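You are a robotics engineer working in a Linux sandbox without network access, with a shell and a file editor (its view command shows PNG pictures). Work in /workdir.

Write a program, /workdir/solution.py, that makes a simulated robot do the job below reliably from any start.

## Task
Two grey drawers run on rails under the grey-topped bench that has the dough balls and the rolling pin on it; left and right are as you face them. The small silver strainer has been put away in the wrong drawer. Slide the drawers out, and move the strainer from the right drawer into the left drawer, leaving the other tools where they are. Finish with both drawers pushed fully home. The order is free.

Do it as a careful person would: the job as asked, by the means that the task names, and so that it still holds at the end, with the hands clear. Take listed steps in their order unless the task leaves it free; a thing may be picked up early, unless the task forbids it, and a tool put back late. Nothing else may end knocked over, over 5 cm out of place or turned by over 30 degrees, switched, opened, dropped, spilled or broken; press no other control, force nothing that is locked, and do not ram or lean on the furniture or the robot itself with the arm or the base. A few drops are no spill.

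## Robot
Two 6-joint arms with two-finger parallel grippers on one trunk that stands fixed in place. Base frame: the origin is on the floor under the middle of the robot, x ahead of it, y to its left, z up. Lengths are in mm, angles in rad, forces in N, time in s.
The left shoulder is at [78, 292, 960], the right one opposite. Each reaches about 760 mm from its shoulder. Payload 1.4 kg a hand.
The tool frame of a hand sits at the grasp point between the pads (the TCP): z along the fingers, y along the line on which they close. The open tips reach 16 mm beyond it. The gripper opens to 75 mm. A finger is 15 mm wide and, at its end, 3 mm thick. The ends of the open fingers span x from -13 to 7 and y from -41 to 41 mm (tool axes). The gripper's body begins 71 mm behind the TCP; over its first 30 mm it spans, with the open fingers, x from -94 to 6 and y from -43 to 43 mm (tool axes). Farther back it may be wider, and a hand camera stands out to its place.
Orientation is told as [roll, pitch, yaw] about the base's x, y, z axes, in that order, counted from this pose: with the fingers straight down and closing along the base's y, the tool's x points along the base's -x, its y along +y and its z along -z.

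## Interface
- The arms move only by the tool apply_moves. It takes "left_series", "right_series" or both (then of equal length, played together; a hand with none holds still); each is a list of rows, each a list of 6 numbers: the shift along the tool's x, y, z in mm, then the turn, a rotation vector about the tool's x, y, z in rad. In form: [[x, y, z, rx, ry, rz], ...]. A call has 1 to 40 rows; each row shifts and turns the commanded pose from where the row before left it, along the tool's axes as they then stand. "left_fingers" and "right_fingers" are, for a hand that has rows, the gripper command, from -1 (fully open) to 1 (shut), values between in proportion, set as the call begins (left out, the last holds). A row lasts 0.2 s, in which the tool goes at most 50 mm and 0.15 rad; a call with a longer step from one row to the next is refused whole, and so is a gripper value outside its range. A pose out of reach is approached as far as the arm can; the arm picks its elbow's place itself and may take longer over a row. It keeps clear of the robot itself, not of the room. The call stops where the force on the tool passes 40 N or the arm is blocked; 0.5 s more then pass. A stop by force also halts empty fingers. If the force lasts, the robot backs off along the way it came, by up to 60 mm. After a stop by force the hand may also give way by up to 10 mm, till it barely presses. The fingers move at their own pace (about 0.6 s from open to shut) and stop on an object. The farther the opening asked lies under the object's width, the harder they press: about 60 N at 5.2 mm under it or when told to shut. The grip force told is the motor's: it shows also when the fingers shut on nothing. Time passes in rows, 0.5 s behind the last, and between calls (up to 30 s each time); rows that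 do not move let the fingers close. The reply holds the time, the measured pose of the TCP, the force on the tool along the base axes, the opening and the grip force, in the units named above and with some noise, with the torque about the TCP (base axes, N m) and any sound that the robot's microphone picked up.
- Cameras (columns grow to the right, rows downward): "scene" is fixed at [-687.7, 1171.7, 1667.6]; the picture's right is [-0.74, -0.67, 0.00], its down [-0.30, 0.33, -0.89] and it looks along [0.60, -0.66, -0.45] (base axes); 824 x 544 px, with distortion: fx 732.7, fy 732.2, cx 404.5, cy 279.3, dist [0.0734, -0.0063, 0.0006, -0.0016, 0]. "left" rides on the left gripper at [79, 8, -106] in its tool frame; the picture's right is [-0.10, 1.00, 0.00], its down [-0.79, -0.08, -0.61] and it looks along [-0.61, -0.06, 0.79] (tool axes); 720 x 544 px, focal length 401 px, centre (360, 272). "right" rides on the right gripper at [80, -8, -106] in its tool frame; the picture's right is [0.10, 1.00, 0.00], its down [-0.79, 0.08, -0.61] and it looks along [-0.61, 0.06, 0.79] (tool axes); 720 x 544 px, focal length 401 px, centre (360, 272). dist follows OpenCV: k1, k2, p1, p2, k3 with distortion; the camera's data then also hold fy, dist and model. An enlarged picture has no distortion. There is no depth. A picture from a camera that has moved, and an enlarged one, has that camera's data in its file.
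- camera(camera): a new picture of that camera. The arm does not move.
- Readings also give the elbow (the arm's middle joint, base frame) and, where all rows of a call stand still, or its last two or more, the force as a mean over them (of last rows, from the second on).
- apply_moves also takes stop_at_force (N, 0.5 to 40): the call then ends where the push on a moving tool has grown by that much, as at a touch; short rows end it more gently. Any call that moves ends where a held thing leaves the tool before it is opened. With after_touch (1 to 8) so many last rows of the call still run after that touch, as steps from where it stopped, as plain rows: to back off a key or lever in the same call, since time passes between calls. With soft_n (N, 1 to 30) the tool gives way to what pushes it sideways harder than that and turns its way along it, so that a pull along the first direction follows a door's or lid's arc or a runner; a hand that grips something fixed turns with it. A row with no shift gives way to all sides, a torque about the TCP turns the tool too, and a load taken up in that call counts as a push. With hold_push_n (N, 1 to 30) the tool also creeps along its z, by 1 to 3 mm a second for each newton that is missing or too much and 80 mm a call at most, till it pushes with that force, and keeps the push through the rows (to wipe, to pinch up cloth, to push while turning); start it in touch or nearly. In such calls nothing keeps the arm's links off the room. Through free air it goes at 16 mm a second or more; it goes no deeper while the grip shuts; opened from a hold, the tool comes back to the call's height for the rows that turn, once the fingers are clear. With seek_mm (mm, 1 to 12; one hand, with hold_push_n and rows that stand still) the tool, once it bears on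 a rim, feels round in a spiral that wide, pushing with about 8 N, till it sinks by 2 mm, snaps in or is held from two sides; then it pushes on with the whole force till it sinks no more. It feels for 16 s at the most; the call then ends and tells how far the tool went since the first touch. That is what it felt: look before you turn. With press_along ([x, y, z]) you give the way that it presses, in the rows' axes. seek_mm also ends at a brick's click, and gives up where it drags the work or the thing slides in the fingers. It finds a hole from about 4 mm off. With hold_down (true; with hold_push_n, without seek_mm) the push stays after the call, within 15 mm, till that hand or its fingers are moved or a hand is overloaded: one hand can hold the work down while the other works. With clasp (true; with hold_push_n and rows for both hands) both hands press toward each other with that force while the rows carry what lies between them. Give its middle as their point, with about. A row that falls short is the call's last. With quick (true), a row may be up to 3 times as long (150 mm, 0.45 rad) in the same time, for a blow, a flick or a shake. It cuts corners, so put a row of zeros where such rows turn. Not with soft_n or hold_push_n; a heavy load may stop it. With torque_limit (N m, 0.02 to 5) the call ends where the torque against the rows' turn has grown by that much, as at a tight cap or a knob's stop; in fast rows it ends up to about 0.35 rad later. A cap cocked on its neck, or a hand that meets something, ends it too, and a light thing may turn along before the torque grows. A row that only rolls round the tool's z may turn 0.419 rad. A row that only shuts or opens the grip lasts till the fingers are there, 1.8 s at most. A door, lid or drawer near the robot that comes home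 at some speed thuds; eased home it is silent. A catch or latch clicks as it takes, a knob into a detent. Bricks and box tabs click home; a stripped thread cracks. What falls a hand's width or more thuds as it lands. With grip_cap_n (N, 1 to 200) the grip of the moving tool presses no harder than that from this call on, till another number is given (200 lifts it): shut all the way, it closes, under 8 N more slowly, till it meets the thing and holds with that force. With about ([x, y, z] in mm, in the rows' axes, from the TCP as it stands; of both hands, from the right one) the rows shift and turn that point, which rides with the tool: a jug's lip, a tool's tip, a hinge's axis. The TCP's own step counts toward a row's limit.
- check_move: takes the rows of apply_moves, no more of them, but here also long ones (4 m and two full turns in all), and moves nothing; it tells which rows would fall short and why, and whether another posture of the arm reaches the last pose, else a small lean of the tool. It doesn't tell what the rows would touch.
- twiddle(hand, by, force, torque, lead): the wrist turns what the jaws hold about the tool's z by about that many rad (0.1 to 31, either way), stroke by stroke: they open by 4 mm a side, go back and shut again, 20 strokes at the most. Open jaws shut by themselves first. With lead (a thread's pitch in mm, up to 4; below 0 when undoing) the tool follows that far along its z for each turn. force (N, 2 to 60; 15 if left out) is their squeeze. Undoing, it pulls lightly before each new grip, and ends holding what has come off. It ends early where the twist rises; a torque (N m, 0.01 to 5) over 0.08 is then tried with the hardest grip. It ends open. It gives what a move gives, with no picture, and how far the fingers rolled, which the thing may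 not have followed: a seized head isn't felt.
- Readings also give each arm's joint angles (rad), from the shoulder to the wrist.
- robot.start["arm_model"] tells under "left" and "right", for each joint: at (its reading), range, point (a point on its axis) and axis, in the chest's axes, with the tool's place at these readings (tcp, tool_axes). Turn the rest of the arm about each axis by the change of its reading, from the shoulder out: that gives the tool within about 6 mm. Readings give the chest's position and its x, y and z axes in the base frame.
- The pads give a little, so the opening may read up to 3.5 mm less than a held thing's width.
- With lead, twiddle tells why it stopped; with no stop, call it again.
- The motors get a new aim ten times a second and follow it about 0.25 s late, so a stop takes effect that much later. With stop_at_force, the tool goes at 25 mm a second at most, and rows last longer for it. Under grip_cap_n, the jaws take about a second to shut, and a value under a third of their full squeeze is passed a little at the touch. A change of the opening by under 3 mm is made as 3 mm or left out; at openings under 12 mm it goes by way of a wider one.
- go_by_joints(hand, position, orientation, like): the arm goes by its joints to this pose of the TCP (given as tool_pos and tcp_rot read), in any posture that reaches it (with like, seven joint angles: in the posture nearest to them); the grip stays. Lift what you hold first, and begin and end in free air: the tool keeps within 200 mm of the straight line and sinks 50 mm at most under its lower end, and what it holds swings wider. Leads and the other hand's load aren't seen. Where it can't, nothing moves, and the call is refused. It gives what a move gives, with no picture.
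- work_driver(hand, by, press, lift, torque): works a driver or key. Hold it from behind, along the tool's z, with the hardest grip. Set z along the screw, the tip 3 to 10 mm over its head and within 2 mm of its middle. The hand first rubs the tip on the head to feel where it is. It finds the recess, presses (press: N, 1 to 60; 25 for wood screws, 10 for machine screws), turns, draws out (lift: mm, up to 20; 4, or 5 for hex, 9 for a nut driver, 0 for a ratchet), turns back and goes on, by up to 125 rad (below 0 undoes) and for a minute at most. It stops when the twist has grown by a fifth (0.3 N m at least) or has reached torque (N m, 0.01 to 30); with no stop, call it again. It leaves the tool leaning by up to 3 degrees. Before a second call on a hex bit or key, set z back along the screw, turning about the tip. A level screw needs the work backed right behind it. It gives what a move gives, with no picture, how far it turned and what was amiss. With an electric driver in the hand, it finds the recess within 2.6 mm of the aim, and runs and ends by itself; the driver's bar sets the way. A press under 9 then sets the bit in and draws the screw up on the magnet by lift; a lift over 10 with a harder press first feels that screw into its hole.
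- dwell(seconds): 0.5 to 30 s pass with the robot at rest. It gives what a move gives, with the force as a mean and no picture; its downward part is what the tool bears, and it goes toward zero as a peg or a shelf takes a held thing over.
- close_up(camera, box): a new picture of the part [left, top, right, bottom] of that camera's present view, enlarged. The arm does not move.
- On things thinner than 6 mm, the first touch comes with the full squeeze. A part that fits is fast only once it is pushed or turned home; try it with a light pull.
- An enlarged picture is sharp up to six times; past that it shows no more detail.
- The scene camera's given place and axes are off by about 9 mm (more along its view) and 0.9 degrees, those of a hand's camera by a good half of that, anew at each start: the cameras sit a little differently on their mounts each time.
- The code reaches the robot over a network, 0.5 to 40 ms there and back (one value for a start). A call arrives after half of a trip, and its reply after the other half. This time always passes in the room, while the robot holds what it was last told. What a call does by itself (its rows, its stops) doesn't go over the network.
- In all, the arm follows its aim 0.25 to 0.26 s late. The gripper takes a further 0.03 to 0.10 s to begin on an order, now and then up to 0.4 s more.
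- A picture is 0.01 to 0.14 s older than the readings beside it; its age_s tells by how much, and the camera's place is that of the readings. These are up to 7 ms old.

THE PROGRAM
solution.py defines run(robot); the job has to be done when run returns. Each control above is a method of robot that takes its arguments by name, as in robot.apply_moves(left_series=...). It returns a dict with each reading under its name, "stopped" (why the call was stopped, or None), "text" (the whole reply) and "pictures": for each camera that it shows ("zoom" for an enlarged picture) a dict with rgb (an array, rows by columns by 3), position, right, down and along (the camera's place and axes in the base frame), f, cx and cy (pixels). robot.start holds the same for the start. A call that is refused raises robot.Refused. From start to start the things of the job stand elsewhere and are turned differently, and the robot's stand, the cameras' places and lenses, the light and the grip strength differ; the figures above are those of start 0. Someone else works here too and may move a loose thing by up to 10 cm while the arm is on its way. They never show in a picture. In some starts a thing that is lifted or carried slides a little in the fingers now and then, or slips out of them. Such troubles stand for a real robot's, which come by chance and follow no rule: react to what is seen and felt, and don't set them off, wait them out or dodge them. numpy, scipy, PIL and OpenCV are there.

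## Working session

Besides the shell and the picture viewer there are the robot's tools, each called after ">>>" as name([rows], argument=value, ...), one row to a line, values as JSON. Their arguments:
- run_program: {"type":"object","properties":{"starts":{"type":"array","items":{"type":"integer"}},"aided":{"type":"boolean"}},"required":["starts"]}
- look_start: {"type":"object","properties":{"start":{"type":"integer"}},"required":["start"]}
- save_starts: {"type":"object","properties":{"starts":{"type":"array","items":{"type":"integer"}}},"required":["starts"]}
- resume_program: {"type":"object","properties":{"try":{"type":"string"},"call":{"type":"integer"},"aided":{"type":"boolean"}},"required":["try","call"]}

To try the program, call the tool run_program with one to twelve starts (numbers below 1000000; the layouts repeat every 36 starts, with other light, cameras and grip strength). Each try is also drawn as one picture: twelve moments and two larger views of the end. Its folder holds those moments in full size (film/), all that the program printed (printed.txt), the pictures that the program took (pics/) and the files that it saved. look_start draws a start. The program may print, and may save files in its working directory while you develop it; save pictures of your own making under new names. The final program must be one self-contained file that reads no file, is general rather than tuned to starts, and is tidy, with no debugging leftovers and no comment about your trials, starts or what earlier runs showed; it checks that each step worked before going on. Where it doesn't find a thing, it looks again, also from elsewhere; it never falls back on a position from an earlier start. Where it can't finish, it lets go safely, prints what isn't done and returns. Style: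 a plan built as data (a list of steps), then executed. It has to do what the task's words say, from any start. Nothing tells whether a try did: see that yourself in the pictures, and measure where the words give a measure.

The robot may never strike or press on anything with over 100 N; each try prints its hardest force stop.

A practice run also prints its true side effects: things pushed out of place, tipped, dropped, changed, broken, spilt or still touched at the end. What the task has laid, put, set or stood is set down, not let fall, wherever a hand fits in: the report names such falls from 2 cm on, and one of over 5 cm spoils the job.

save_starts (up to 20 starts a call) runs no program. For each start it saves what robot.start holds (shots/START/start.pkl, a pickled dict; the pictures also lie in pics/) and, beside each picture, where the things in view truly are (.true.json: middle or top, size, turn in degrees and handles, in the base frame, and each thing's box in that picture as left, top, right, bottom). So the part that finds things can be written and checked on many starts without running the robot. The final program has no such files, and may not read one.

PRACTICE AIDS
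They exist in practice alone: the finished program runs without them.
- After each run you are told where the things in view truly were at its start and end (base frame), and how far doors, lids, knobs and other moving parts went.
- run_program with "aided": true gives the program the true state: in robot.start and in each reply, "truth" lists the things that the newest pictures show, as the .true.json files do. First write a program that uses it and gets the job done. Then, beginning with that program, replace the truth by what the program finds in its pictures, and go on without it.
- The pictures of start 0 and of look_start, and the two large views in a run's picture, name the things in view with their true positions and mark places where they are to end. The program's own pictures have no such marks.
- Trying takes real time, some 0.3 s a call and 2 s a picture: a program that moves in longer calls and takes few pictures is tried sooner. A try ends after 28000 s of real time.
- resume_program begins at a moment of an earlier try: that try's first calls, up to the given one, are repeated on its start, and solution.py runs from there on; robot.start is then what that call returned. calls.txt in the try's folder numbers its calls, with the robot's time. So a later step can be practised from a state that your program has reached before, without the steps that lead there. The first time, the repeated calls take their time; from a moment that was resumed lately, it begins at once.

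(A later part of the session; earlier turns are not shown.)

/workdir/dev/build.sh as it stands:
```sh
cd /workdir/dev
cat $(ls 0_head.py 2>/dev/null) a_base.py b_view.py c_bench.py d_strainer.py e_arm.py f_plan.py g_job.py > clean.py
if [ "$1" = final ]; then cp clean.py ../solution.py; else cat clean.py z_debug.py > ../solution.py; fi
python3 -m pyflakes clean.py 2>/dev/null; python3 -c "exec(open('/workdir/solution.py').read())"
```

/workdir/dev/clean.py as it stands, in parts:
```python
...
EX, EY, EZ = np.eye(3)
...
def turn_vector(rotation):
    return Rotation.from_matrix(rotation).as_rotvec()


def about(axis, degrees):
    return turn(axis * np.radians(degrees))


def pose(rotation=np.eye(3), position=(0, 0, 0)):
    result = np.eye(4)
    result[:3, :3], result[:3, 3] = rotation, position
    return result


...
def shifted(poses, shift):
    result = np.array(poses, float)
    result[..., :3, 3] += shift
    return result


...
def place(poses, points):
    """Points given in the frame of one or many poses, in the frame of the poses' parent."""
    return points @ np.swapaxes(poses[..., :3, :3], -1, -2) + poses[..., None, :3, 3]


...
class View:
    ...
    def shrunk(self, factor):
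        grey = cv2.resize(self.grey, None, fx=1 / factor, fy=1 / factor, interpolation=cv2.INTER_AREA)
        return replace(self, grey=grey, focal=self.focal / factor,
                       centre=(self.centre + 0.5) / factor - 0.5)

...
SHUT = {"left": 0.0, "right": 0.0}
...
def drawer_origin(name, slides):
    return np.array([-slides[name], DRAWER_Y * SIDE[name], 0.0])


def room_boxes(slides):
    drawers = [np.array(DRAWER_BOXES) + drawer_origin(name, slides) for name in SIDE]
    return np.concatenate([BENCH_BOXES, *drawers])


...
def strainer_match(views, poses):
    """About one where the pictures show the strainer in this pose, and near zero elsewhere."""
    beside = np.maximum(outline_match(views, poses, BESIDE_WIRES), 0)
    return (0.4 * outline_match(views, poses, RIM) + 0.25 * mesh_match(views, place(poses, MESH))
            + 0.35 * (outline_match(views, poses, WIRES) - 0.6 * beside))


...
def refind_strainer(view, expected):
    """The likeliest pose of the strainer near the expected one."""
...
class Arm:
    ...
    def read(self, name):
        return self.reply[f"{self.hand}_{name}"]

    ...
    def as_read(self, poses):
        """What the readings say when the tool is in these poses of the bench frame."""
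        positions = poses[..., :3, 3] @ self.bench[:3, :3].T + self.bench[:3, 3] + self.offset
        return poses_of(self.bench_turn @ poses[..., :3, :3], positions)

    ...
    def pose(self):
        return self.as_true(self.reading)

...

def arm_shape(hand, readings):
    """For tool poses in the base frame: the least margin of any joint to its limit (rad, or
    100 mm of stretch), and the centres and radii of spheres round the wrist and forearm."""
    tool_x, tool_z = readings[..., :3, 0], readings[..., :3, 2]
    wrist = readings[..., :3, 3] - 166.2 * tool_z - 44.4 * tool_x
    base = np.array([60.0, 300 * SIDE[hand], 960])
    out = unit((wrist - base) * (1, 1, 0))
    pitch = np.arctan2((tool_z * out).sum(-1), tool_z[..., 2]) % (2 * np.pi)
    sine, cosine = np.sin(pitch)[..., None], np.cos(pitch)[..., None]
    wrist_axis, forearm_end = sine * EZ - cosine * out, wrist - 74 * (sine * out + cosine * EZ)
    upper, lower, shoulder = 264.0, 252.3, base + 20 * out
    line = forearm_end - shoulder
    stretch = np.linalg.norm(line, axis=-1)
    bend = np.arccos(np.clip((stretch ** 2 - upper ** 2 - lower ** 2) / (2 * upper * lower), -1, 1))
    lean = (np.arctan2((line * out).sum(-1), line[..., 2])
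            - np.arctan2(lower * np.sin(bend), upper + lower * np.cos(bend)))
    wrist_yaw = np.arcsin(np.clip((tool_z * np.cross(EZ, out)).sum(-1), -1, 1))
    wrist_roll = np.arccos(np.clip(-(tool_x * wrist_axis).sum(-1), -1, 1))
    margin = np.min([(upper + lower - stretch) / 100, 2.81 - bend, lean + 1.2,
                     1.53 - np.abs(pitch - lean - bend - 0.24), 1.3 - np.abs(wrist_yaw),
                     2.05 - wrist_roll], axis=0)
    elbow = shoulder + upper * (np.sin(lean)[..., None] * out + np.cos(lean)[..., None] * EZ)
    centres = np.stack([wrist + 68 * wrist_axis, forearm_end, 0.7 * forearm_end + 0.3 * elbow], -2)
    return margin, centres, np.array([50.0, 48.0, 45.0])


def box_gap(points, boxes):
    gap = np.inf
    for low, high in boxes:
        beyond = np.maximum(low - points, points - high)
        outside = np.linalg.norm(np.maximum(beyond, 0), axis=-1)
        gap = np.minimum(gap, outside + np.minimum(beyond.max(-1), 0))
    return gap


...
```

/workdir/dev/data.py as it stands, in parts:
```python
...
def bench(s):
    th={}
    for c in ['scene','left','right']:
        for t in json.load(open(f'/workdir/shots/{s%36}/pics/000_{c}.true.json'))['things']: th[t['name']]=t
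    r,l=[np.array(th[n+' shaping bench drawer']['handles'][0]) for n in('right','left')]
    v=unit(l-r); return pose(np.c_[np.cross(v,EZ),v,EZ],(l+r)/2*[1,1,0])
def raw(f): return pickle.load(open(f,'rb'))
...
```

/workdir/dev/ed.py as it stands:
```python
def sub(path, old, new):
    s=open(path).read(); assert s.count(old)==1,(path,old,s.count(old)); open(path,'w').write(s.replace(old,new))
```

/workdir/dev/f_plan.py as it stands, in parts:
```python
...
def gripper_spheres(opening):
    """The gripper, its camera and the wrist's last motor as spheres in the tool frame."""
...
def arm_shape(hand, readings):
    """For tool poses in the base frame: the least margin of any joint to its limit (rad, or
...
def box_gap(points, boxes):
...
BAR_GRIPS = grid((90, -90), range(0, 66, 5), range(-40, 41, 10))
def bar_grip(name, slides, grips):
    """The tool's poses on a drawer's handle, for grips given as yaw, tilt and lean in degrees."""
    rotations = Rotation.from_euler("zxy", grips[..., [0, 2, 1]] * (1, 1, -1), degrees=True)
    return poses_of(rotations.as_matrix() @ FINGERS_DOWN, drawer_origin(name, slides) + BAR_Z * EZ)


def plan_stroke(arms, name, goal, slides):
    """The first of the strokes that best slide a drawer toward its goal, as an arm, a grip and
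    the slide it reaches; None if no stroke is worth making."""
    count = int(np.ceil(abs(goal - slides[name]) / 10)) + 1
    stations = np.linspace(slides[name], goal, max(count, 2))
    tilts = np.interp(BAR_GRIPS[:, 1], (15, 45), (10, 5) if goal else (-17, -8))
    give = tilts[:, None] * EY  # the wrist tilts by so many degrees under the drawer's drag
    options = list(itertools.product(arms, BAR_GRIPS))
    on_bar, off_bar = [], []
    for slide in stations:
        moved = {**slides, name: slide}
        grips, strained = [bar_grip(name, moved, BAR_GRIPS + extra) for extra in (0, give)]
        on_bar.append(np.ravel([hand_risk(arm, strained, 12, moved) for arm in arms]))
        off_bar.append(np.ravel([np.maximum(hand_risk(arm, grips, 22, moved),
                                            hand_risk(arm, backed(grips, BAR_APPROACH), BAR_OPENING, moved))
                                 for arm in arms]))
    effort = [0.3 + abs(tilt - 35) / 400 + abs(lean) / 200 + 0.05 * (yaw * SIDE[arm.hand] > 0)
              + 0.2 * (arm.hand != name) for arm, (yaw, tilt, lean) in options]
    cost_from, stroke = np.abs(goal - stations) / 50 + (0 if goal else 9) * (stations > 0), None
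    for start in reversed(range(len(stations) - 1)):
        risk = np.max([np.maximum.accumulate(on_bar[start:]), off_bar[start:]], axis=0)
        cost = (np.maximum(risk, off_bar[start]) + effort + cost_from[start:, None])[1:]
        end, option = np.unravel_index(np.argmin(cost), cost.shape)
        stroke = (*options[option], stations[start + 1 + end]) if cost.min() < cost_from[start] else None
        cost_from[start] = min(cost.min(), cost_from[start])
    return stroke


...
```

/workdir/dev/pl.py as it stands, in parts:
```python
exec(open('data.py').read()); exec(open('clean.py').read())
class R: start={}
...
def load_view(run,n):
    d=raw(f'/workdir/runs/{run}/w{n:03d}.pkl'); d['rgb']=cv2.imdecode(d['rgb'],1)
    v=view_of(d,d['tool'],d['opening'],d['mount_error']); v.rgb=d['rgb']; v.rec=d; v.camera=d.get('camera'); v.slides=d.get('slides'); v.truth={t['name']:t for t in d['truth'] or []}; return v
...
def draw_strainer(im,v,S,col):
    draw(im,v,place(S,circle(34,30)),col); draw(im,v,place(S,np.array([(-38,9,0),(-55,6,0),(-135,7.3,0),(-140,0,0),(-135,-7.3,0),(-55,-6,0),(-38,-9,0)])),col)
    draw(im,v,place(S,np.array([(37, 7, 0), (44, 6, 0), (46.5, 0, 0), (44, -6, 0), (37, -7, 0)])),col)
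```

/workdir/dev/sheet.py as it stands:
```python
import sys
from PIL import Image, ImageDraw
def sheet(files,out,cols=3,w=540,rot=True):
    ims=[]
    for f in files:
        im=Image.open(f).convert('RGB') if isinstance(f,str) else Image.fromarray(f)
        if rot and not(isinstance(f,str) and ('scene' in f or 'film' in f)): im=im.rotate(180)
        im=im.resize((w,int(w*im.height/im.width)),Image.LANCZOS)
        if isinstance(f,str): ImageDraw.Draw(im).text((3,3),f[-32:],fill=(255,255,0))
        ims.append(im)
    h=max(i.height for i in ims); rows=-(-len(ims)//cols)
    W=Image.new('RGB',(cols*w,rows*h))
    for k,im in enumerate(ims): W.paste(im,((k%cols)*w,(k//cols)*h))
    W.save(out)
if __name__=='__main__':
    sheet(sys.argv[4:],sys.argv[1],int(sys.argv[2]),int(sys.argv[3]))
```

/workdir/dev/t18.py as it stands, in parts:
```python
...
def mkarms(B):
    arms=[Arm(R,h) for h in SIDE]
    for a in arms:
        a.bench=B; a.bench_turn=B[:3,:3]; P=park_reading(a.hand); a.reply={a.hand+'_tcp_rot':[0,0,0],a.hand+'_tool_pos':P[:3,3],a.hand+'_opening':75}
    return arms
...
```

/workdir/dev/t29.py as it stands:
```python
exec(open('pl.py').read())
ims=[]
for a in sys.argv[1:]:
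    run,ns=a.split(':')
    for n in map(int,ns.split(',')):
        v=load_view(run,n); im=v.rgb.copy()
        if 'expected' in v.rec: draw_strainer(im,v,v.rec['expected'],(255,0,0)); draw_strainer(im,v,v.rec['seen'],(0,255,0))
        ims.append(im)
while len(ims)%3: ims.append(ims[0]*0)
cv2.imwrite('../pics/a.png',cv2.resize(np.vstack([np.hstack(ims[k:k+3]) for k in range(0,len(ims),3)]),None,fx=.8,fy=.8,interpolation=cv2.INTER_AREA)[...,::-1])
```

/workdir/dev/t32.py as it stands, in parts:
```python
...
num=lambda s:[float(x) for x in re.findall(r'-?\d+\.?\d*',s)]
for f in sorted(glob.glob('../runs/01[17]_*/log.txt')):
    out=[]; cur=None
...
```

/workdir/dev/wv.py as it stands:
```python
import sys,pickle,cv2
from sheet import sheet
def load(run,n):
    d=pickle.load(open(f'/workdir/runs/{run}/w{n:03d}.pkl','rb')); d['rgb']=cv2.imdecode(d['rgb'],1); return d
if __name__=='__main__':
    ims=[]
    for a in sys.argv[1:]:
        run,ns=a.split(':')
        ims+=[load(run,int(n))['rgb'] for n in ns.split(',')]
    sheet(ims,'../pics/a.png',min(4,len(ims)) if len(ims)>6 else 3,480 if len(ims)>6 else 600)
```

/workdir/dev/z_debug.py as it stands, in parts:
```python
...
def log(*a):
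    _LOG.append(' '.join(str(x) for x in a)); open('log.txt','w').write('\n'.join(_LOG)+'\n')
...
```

```bash
cd /workdir/runs/017_start80; sed -n 97,142p log.txt | cut -c1-170; sed -n 170,202p log.txt | cut -c1-170; cd /workdir/dev; python3 t29.py 017_start80:21,36 017_start77:24 017_start70:21; cp ../pics/a.png ../pics/b.png; python3 wv.py 017_start80:19,20,21,22,34,35
```

```text
TRANSFER 2.93 left width 14 [-59.    1.7   6.1] z [ 4.2 -2.5 -8.7] out [-50.   0.  70.] to [-21.4 236.  730. ] 30 in [-25.   0.  70.] 4.8s
  r 149.4 0 [-244.7 -251.   933.1] lag [ 0.3 -0.1  0.2] [ 0.1 -0.2  0. ] F [-0.3 -0.1  0.1] op 75.1 0.1
  r 153.2 15 [-348.  -477.1 1030.6] lag [-0.3  2.6  0.1] [-0.  -0.3 -0.2] F [0.5 0.8 0.8] op 75.1 0.1
  l 153.9 0 [-358.7  383.8 1026.7] lag [ 0.7 -0.1 -0.3] [ 0.2 -0.1 -0.1] F [3.4 2.2 2.3] op 75.1 0.1
  l 157.8 15 [-102.4  208.6  833.3] lag [-4.2  0.5 -0.8] [ 0.   0.6 -0.3] F [-5.8  1.4  0.9] op 75.1 0.0
LOOK 19 left good [0, 0, 54] 0.81 corr [ 2.1 -8.9 -7.2] [-1.3  0.2 -1.7] off [-1.9  7.9  9.9] slides [306.4 319. ] [302.0, 317.7] [564.0, -126.0, 720.0] -5.0 3 [694.0, 74
  l 158.7 0 [-99.  200.  827.1] lag [1.3 0.3 1.1] [-0.1 -0.2  0.3] F [ 1.7 -0.7 -0.4] op 75.1 0.0
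  l 162.6 15 [-119.8 -171.1  840.8] lag [1.2 1.1 6.5] [-0.5 -0.5  0.4] F [-7.4  8.1 -0.5] op 75.1 0.1
LOOK 20 left good [0, 0, 74] 0.58 corr [-2.5 11.3 -1.9] [-0.6 -0.6  3.8] off [ 0.5 -3.4 11.8] slides [306.4 319. ] [302.0, 317.7] [564.0, -126.0, 720.0] -5.0 3 [694.0, 74
  l 164.3 4 [-122.5 -160.4  839.1] lag [1.  0.6 6.7] [-0.7 -0.4  0.2] F [-2.1  1.6  1. ] op 37.1 0.0
  l 165.3 2 [-124.1 -159.9  826.5] lag [-0.8  3.5  3.5] [ 0.4  0.  -0.1] F [-4.4  5.3  1.5] op 37.1 0.1
  l 166.2 2 [-119.3 -165.7  822.1] lag [2.5 1.7 6.5] [-0.1 -0.6  0.1] F [ 2.6 -2.2  0.9] op 37.1 0.0
  l 167.1 2 [-121.4 -167.8  812. ] lag [1.7 1.7 6.8] [ 0.2 -0.3  0. ] F [0.5 0.2 1.6] op 37.1 0.1
  l 168.0 2 [-121.5 -171.3  803.9] lag [1.4 0.4 8.6] [-0.2 -0.6 -0.1] F [ 2.  -1.6  1.9] op 37.1 0.1
  l 169.1 2 [-121.3 -172.1  790. ] lag [1.1 1.2 5.4] [ 0.2 -0.4 -0. ] F [ 2.6 -1.4 -0.1] op 37.1 0.0
  follow miss [-0.3  0.2 -2.3]
PEEK 21 [ -3.  -10.3   4.3] [-2.4 -0.2 -2.1] 0.61 0.68 [302.0, 317.7] [564.0, -126.0, 720.0] -5.0 3 [694.0, 745.0]
  l 170.2 2 [-110.1 -166.2  783.3] lag [-0.1 -1.1  6.7] [-0.4 -0.6  0. ] F [-6.2  6.   0.9] op 37.1 0.0
  l 171.1 2 [-101.1 -167.6  779. ] lag [-1.4 -1.9  6.8] [-0.5 -0.5  0.1] F [-6.1  4.5  0.9] op 37.1 0.0
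  l 172.0 2 [ -89.3 -169.4  775.4] lag [-0.1 -2.6  7.3] [-0.5 -0.7  0.2] F [-6.9  6.3  1.4] op 37.1 0.1
  l 172.9 2 [ -81.  -170.4  770.7] lag [-0.8 -2.3  6.7] [-0.5 -0.7  0.3] F [-7.9  6.5  1.5] op 37.1 0.0
  l 174.0 2 [ -70.5 -173.2  767.9] lag [-0.1 -3.1  7.4] [-0.5 -0.7  0.2] F [-11.3   9.6   2.9] op 37.1 0.1
  l 174.9 2 [ -71.3 -172.9  759.5] lag [-0.6 -3.4  9.5] [-0.3 -0.4  0.3] F [-4.8  4.2  1.6] op 37.1 0.1
  l 175.8 2 [ -70.9 -172.1  746.8] lag [-0.4 -3.   8.4] [-0.3 -0.4  0.2] F [ 1.  -1.3  1.6] op 37.1 0.0
  l 176.8 2 [ -69.5 -173.1  741.4] lag [ 1.1 -3.9 13.1] [-0.6 -0.8  0.3] F [-7.1  4.9  3.3] op 37.1 0.1
  l 177.9 3 [ -64.7 -177.3  741.3] lag [ 6.7 -8.7 26. ] [-1.9 -2.2  0.2] F [-4.5  2.1  4.2] op 37.1 0.1
  l 179.2 4 [ -58.9 -183.   741. ] lag [ 16.3 -17.5  44.7] [-4.  -4.5  0.3] F [ 1.9 -1.1  5.6] op 37.1 0.1
  follow miss [ 12.1 -10.7  24.7]
  l 181.7 4 [ -59.6 -181.3  735.1] lag [ 15.6 -15.8  38.8] [-3.9 -4.3  0.3] F [-2.4  2.   5. ] op 0.0 0.7
HAND 22 0.0 [302.0, 317.7] [578.0, -153.0, 720.0] 2.0 5 [693.0, 746.0]
  l 182.5 0 [ -60.4 -183.   738. ] lag [-0.8 -1.7  2.9] [-0.1 -0.1 -0.1] F [-0.8  2.1 -0.2] op 0.0 0.6
HELD 23 [ -60.4 -183.   738. ] [302.0, 317.7] [578.0, -154.0, 720.0] 2.0 3 [694.0, 745.0]
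  l 184.1 4 [ -59.  -182.3  737.7] lag [ 0.6 -1.   2.6] [-0.2 -0.4  0. ] F [ 2.5 -2.6 -0.7] op 25.8 0.1
HAND 24 25.8 [302.0, 317.7] [578.0, -154.0, 720.0] 2.0 3 [694.0, 745.0]
  l 185.0 2 [ -70.2 -172.7  732.9] lag [ -4.5   3.6 -17. ] [1.  1.2 0.1] F [ 6.1 -5.4 -4.7] op 25.8 0.0
  l 186.2 3 [ -71.8 -171.   762.7] lag [ -3.3   3.  -13.8] [0.5 0.9 0.1] F [-0.8 -1.  -3.6] op 25.8 0.1
  l 187.1 2 [ -85.4 -171.6  778.5] lag [-0.7  3.2 -9.1] [ 0.5  0.8 -0.2] F [ 8.3 -6.7 -2.3] op 25.8 0.0
  l 188.0 2 [-103.7 -172.4  784. ] lag [ -0.9   2.8 -10.2] [ 0.6  0.9 -0.3] F [ 6.9 -6.9 -1.9] op 25.8 0.1
  l 188.9 2 [-120.5 -172.4  793.5] lag [-0.7  2.7 -9.1] [ 0.6  0.9 -0.2] F [ 5.9 -6.6 -1.3] op 25.8 0.2
  l 189.9 2 [-121.5 -172.1  803. ] lag [ -1.4   3.  -12.9] [ 0.6  0.9 -0.2] F [-1.8  4.3 -1.4] op 25.8 0.1
  l 190.8 2 [-121.4 -171.6  817.7] lag [ -1.5   3.6 -14.2] [ 0.7  0.9 -0.2] F [ 0.1  1.2 -1.9] op 25.8 0.1
  l 191.7 2 [-120.7 -172.4  833.7] lag [ -1.1   3.2 -13.8] [ 0.7  0.9 -0.1] F [-1.7  3.3 -2.7] op 25.8 0.2
  follow miss [ 0.3 -0.1 -0.6]
  l 192.9 0 [-120.9 -171.6  832.7] lag [-0.2  0.8 -1. ] [ 0.   0.1 -0.1] F [ 0.2  0.  -0.4] op 25.8 0.2
  l 197.0 16 [-242.1  179.   951.4] lag [-1.3 -0.9 -6.4] [ 0.4  0.8 -0. ] F [ 0.6 -0.7 -2.1] op 25.8 0.1
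  l 198.7 4 [-241.3  179.5  953.7] lag [-0.5 -0.4 -4.1] [ 0.4  0.7 -0. ] F [-0.3 -1.6 -2.4] op 74.8 0.0
STRAINER [29, 30, 31, 32] [  15.8 -210.   698.7] -2 [ -0.    1.  -57.3] [0.7 1.2] 0.39 0.41 3.2s
TRANSFER 4.10 left width 14 [-59.    2.6   5.8] z [ 4.2 -3.7 -8.3] out [-50.   0.  70.] to [-203.5   68.   731. ] -90 in [ 0.  0. 70.] 3.9s
  r 251.2 0 [-246.  -252.3  932.1] lag [-0.4 -0.7 -0.1] [-0.   0.1 -0.2] F [-4.7 -0.8 -0.8] op 75.1 0.0
  r 255.0 15 [-350.5 -478.6 1031.2] lag [ 0.1  2.2 -0.2] [ 0.2 -0.3  0.2] F [-2.2  2.3 -3.8] op 75.1 0.1
  l 255.8 0 [-357.8  383.1 1026.4] lag [ 0.9  0.7 -0.2] [-0.  -0.1 -0. ] F [1.3 0.8 0.5] op 74.8 0.0
  l 260.4 19 [-202.6  129.8  837.1] lag [-0.6  3.   2. ] [ 0.7 -0.3  0.3] F [-5.   0.4 -0.5] op 74.8 0.1
LOOK 33 left good [30, 53, 65] 0.80 corr [-0.1  1.7  3.2] [-1.  -1.2  0.3] off [-0.5 -2.2 -0.3] slides [305.7 320.4] [302.0, 317.7] [578.0, -154.0, 720.0] 2.0 3 [694.0, 7
  l 261.3 0 [-202.1  131.7  840.6] lag [0.7 0.3 0.3] [ 0.  -0.1  0.1] F [0.4 0.  0.3] op 74.8 0.0
  l 266.3 20 [-107.2 -203.1  841.9] lag [ 0.2 -1.5  7.6] [-0.8 -0.6 -0.1] F [-9.5  8.9  0.3] op 74.8 0.1
LOOK 34 left BAD [0, 0, 31] 0.30 corr [0. 0. 0.] [ 0. -0.  0.] off [-0.5 -2.2 -0.3] slides [305.7 320.4] [302.0, 317.7] [578.0, -154.0, 720.0] 2.0 3 [694.0, 745.0]
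  l 267.6 3 [-125.7 -200.3  877.3] lag [ 1.7  1.3 -7. ] [ 0.2  0.3 -0.3] F [ 2.7 -3.  -2. ] op 74.8 0.0
LOOK 35 left BAD [0, 0, 40] 0.30 corr [0. 0. 0.] [-0.  0.  0.] off [-0.5 -2.2 -0.3] slides [305.7 320.4] [302.0, 317.7] [578.0, -154.0, 720.0] 2.0 3 [694.0, 745.0]
  l 268.9 3 [-111.1 -201.8  837.4] lag [-3.7 -0.2  3.1] [0.  0.1 0.1] F [-8.3  9.   1. ] op 74.8 0.0
  l 271.5 4 [-108.4 -202.7  840.2] lag [-1.  -1.1  5.9] [-0.4 -0.2 -0.2] F [-0.3 -0.3  1.2] op 36.0 0.0
  l 272.4 2 [-107.5 -204.7  832.9] lag [-0.3 -3.3 10.6] [-0.7 -0.6 -0.2] F [-0.8  2.2  3. ] op 36.0 0.0
  l 273.5 3 [-107.3 -203.5  818. ] lag [ 0.1 -3.8 10.5] [-0.7 -0.6 -0.2] F [-3.3  0.6  1.2] op 36.0 0.1
  l 274.6 3 [-107.6 -202.6  805.8] lag [-0.1 -3.9 11.3] [-0.7 -0.6 -0.1] F [ 0.6 -1.4  1.2] op 36.0 0.1
  l 275.8 3 [-106.7 -201.9  792.7] lag [ 0.6 -3.9 11.1] [-0.7 -0.7 -0.1] F [ 3.6 -3.5  0.1] op 36.0 0.1
  follow miss [ 0.7 -0.3  0.4]
PEEK 36 [  2.5 -10.   15.5] [-4.1 -1.3 -0.7] 0.53 0.61 [302.0, 317.7] [578.0, -154.0, 720.0] 2.0 3 [694.0, 745.0]
  l 276.9 2 [-100.9 -191.2  769.8] lag [-1.4 -1.2  5.7] [-0.4 -0.6  0. ] F [-9.9  8.3  1.8] op 36.0 0.2
  l 278.0 3 [ -88.4 -195.7  772.8] lag [-0.5 -2.3  7.4] [-0.5 -0.8  0.1] F [-7.   6.4  1.2] op 36.0 0.0
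  l 278.9 2 [ -77.8 -197.7  771.5] lag [-0.2 -2.3  7.8] [-0.5 -0.8  0.2] F [-12.4  12.4   2.4] op 36.0 0.0
  l 279.9 2 [ -67.6 -200.3  769.5] lag [-0.2 -2.9  7.9] [-0.6 -0.9  0.1] F [-10.9  10.    1.2] op 36.0 0.0
  l 280.8 2 [ -56.1 -203.4  771.6] lag [ 1.1 -4.4 12.1] [-1.  -1.2  0.2] F [-11.3  10.5   2.1] op 36.0 0.1
  l 281.9 3 [ -58.8 -199.3  753.2] lag [-0.8 -1.3  6.5] [ 0.  -0.2  0.2] F [-5.3  4.   2.4] op 36.0 0.1
  l 282.9 2 [ -55.7 -202.2  747.3] lag [ 1.5 -2.8  8.4] [-0.6 -0.9  0.1] F [-10.    8.3   4.2] op 36.0 0.1
  l 283.8 2 [ -58.6 -199.9  731.2] lag [-0.4 -0.8  2.7] [ 0.1 -0.2  0.2] F [ 4.2 -2.7  0. ] op 36.0 0.1
  l 284.8 2 [ -57.3 -201.8  726.8] lag [ 0.2 -1.7  5.2] [-0.3 -0.6  0.1] F [-9.1  8.2  3.4] op 36.0 0.1
  l 286.6 0 [ -56.1 -203.2  724. ] lag [ 4.  -4.3 13.4] [-1.2 -1.2 -0. ] F [ 2.2 -3.  -0.5] op 36.0 0.2
TROUBLE in run_rows the left arm was stopped: stopped in row 2 (left hand): the force on the tool passed its limit at 40 N (the readings are from after the stop); the com
TROUBLE in command the left arm was stopped: stopped in row 2 (left hand): the force on the tool passed its limit at 40 N (the readings are from after the stop); the comm
TROUBLE in follow the left arm was stopped: stopped in row 2 (left hand): the force on the tool passed its limit at 40 N (the readings are from after the stop); the comma
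```

View /workdir/pics/a.png

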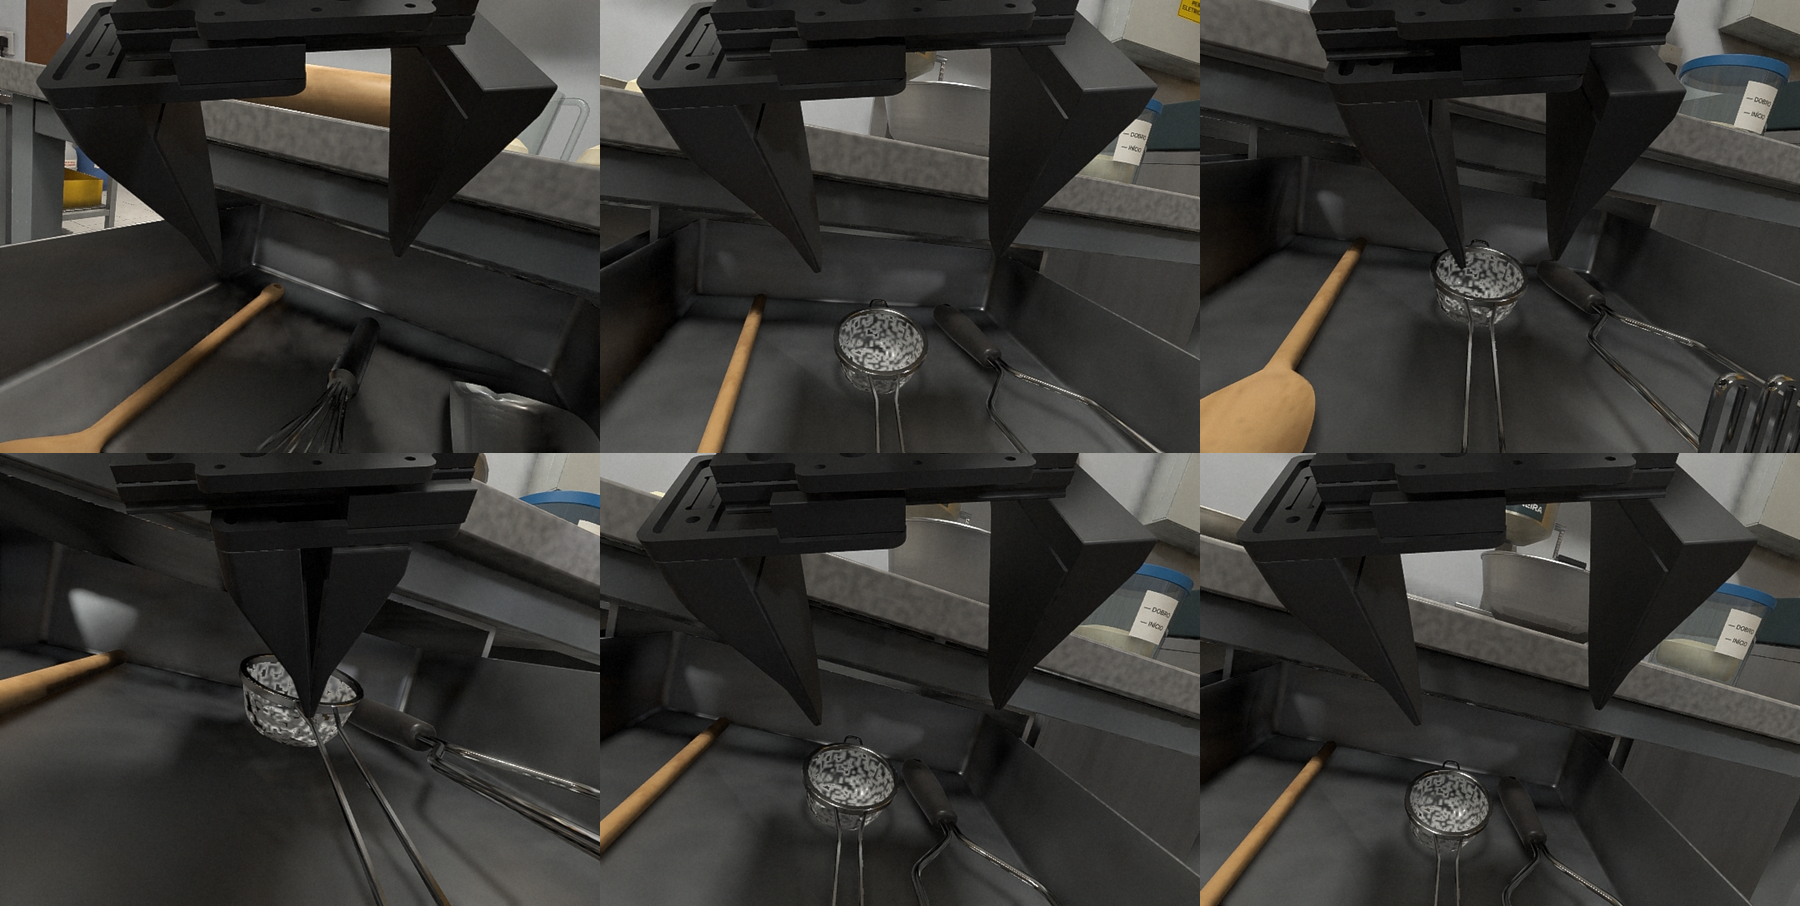

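```bash
cd /workdir/dev; cat > t33.py <<'EOF'
exec(open('pl.py').read()); import glob,re
np.set_printoptions(suppress=True,precision=2,linewidth=200)
src=open('clean.py').read(); i=src.index('def arm_shape'); j=src.index('def box_gap')
exec(src[i:j].replace('def arm_shape','def margins').replace('margin = np.min([','return np.array([').replace('wrist_roll], axis=0)','wrist_roll])'))
for f in sorted(glob.glob('../runs/01[17]_*/log.txt')):
    run=f.split('/')[2]
    for l in open(f):
        if l.startswith(('HELD','PEEK')) or (l.startswith('HAND') and 0):
            n=int(l.split()[1])+(l.startswith('PEEK'))
            try: d=raw(f'../runs/{run}/w{n:03d}.pkl')
            except: continue
            m=margins(d['hand'],d['tool'][None])[:,0]
            if m.min()<0.3: print(run,l[:4],n,d['hand'],'op',d['opening'],m)
EOF
python3 t33.py; grep -h "arm_model" -A0 -r ../start0 2>/dev/null | head -2; python3 - <<'EOF'
import pickle,glob,numpy as np
s=pickle.load(open(sorted(glob.glob('/workdir/shots/*/start.pkl'))[0],'rb'))
print(np.array(s['arm_model']['left']['range']))
EOF
```

```text
011_start72 PEEK 27 left op 17.1 [0.03 2.59 2.71 0.97 0.9  1.43]
011_start74 PEEK 40 left op 0.0 [1.74 1.12 1.91 1.16 0.98 0.16]
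011_start79 PEEK 24 left op 3.1 [0.26 2.18 2.45 0.97 1.27 1.43]
011_start84 PEEK 26 left op 17.2 [0.27 2.16 2.45 0.83 1.01 1.3 ]
017_start68 HELD 23 right op 17.2 [0.06 2.51 2.7  1.26 1.08 1.37]
017_start70 HELD 23 right op 16.6 [0.52 1.9  2.29 0.96 1.01 0.19]
017_start77 PEEK 25 left op 16.7 [0.08 2.46 2.6  0.79 1.3  1.4 ]
017_start80 PEEK 22 left op 0.0 [0.27 2.16 2.51 1.48 1.12 1.38]
017_start80 HELD 23 left op 0.0 [0.27 2.15 2.51 1.48 1.12 1.38]
017_start80 HELD 49 right op 16.3 [0.3  2.13 2.45 0.95 0.85 0.42]
[[-2.58309  3.01942]
 [-1.53589  2.05949]
 [ 0.       0.     ]
 [ 0.03491  3.05433]
 [-1.53589  1.53589]
 [ 0.03491  3.10669]
 [-2.05949  2.05949]]
```

```bash
cd /workdir/dev; cat > t34.py <<'EOF'
exec(open('pl.py').read())
np.set_printoptions(suppress=True,precision=1,linewidth=200)
v=load_view('017_start80',22); S=pose(about(EZ,3)@about(EY,-14),(2,-201.5,731))
v2=v.shrunk(2)
best=None
for dz in (-15,0,15):
  for dy in (-15,0,15):
    r=refind_strainer(v2,shifted(S,(0,dy,dz))); m=strainer_match([v2],r)
    if best is None or m>best[0]: best=(m,r)
m,r=best; print(m,r[:3,3]-S[:3,3],np.degrees(turn_vector(r[:3,:3]@S[:3,:3].T)))
T=np.linalg.inv(r)@v.rec['guess']; print('tool in strainer frame',T[:3,3],'tip',place(T,np.array([(0,0,16.)])))
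im=v.rgb.copy(); draw_strainer(im,v,r,(255,255,0)); cv2.imwrite('../pics/a.png',im[::-1,::-1,::-1])
EOF
python3 t34.py; grep -n "17[0-9]\.[0-9] s\|18[0-3]\.[0-9] s" ../runs/017_start80/calls.txt | tail -12; sed -n 122,128p ../runs/017_start80/log.txt | cut -c1-300
```

```text
0.40380882929387374 [-0.7  8.6 -1.6] [-2.7  0.6 -0.8]
tool in strainer frame [-57.3  13.7  20. ] tip [[-49.8   8.3   6.9]]
160:160 174.9 s check_move
161:161 175.8 s apply_moves
162:162 175.8 s check_move
163:163 176.8 s apply_moves
164:164 176.8 s check_move
165:165 177.9 s apply_moves
166:166 177.9 s check_move
167:167 179.2 s apply_moves
168:168 181.7 s apply_moves
169:169 181.7 s camera
170:170 182.5 s go_by_joints
171:171 182.5 s camera
  l 177.9 3 [ -64.7 -177.3  741.3] lag [ 6.7 -8.7 26. ] [-1.9 -2.2  0.2] F [-4.5  2.1  4.2] op 37.1 0.1
  l 179.2 4 [ -58.9 -183.   741. ] lag [ 16.3 -17.5  44.7] [-4.  -4.5  0.3] F [ 1.9 -1.1  5.6] op 37.1 0.1
  follow miss [ 12.1 -10.7  24.7]
  l 181.7 4 [ -59.6 -181.3  735.1] lag [ 15.6 -15.8  38.8] [-3.9 -4.3  0.3] F [-2.4  2.   5. ] op 0.0 0.7
HAND 22 0.0 [302.0, 317.7] [578.0, -153.0, 720.0] 2.0 5 [693.0, 746.0]
  l 182.5 0 [ -60.4 -183.   738. ] lag [-0.8 -1.7  2.9] [-0.1 -0.1 -0.1] F [-0.8  2.1 -0.2] op 0.0 0.6
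HELD 23 [ -60.4 -183.   738. ] [302.0, 317.7] [578.0, -154.0, 720.0] 2.0 3 [694.0, 745.0]
```

View /workdir/pics/a.png

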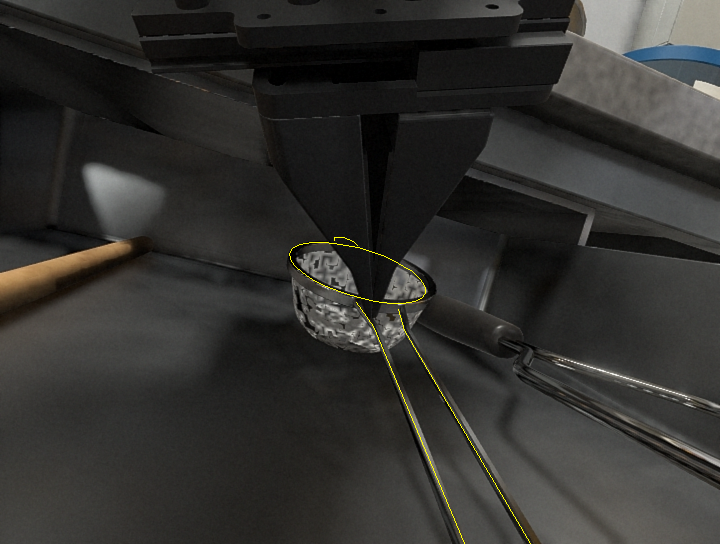

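```bash
cd /workdir/dev; cat fin.py; python3 fin.py 017
```

```text
# final survey picture of each run
exec(open('pl.py').read())
import glob,re as _re
ims=[]
for d in sorted(glob.glob(f'/workdir/runs/{sys.argv[1]}_start*'),key=lambda p:int(p.split('start')[-1])):
    run=d.split('/')[-1]; L=[l for l in open(d+'/log.txt') if l.startswith('STRAINER')]
    if not L: continue
    n=int(_re.findall(r'\d+',L[-1])[0]); v=load_view(run,n); im=v.rgb[:400,60:660][::-1,::-1].copy()
    cv2.putText(im,run.split('start')[1],(10,390),0,1.2,(255,255,0),2); ims.append(cv2.resize(im,(450,300),interpolation=cv2.INTER_AREA))
while len(ims)%4: ims.append(ims[0]*0)
cv2.imwrite('../pics/a.png',np.vstack([np.hstack(ims[k:k+4]) for k in range(0,len(ims),4)])[...,::-1])
```

View /workdir/pics/a.png

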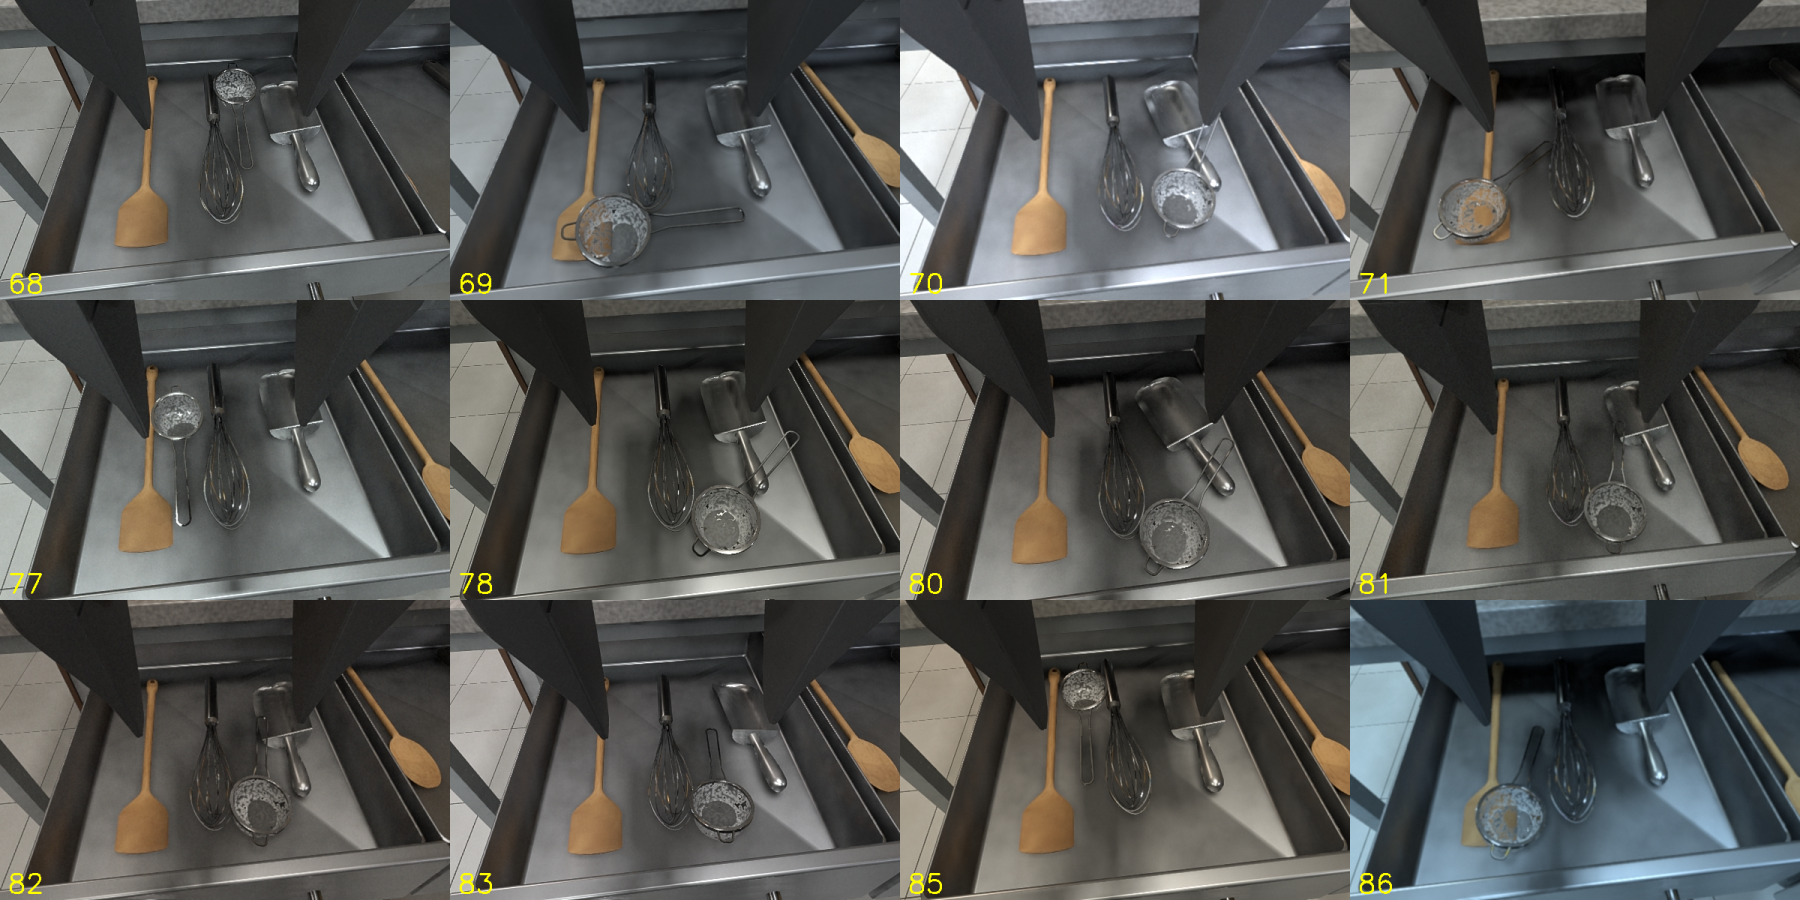

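```bash
cd /workdir/dev; cat > /tmp/e.py <<'EOF'
from ed import sub
sub('f_plan.py','''    tilts = np.interp(BAR_GRIPS[:, 1], (15, 45), (10, 5) if goal else (-17, -8))
''','''    tilts = np.interp(BAR_GRIPS[:, 1], (20, 35), (10, 5) if goal else (-26, -16))
''')
sub('f_plan.py','''        cost = (np.maximum(risk, off_bar[start]) + effort + cost_from[start:, None])[1:]
''','''        cost = ((1.5 if goal else 3) * np.maximum(risk, off_bar[start]) + effort + cost_from[start:, None])[1:]
''')
sub('f_plan.py','(0 if goal else 9)','(0 if goal else 20)')
EOF
PYTHONPATH=. python3 /tmp/e.py; sh build.sh; cat > t35.py <<'EOF'
exec(open('t18.py').read().split("if __name__")[0])
def gaps(arm,n,g,sl):
    P=bar_grip(n,sl,np.array(g,float))[None]; m,c,r=arm_shape(arm.hand,arm.as_read(P)); c=place(np.linalg.inv(arm.bench),c)
    sp=gripper_spheres(12); return '%.0f/%.0f/%.2f'%((box_gap(c,room_boxes(sl))-r).min(),(box_gap(place(P,sp[:,:3]),room_boxes(sl))-sp[:,3]).min(),m[0])
seen=set()
for s in range(36):
    B=bench(s); key=tuple(B[:2,3].round())
    if key in seen: continue
    seen.add(key); arms=mkarms(B); sl=dict(SHUT); line=f'{s} {B[:2,3].round()}'
    for n,goal in (('right',320),('left',320),('left',0),('right',0)):
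        line+=f' | {n[0]}:'
        for k in range(4):
            if abs(sl[n]-goal)<1: break
            p=plan_stroke(arms,n,goal,sl)
            if p is None: line+=' none'; break
            sl[n]=p[2]; line+=f' {p[0].hand[0]}{p[1][1]:.0f},{p[1][2]:.0f}>{p[2]:.0f}'
            if not goal: line+='('+gaps(p[0],n,p[1]-(0,np.interp(p[1][1],(20,35),(26,16)),0),sl)+')'
    print(line,flush=True)
EOF
OMP_NUM_THREADS=1 python3 t35.py
```

```text
0 [572.  50.] | r: r35,0>60 r10,0>320 | l: l35,0>60 l10,0>320 | l: l15,-20>140(11/-2/0.62) l50,0>0(18/16/0.70) | r: r15,20>130(8/-2/0.68) r55,0>0(29/20/0.87)
1 [622.   0.] | r: r30,0>320 | l: l30,0>320 | l: l30,0>100(43/16/0.84) l55,0>0(28/20/0.75) | r: r30,0>100(43/16/0.84) r55,0>0(28/20/0.75)
2 [582. 369.] | r: l45,-30>320 | l: l35,0>60 l15,10>250 none | l: l35,20>50(6/2/0.83) l55,0>0(30/20/0.91) | r: l55,-30>0(54/21/0.37)
4 [522.  50.] | r: r35,0>60 r10,0>270 none | l: l35,0>80 l5,0>280 none | l: l15,-10>130(3/-2/0.71) l55,10>0(16/20/0.79) | r: r15,20>120(2/-2/0.82) r55,0>0(30/20/0.92)
5 [622. 100.] | r: r30,10>320 | l: l35,0>30 l35,20>320 | l: l25,0>100(16/9/0.62) l55,0>0(28/20/0.59) | r: r30,0>150(75/16/0.83) r55,0>0(30/20/0.50)
6 [572.   0.] | r: r35,0>70 r10,0>320 | l: l35,0>70 l10,0>320 | l: l15,-20>130(5/-2/0.68) l55,0>0(29/20/0.78) | r: r15,20>130(5/-2/0.68) r55,0>0(29/20/0.78)
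7 [622.  50.] | r: r30,0>320 | l: l35,0>40 l25,10>320 | l: l35,10>90(49/14/0.80) l55,0>0(28/20/0.67) | r: r30,0>140(76/16/0.96) r55,0>0(29/20/0.74)
12 [522. 100.] | r: r35,0>60 r10,0>270 none | l: l35,0>80 l5,0>270 none | l: l15,-20>130(1/-2/0.49) l30,0>70(16/16/0.65) l50,0>0(18/16/0.62) | r: r15,20>110(-1/-2/0.77) r55,0>0(31/20/0.92)
18 [672. -50.] | r: r35,0>320 | l: l45,0>320 | l: l35,0>80(50/22/0.34) l65,0>0(50/19/0.55) | r: r30,0>150(77/16/0.73) r55,0>0(28/20/0.61)
```

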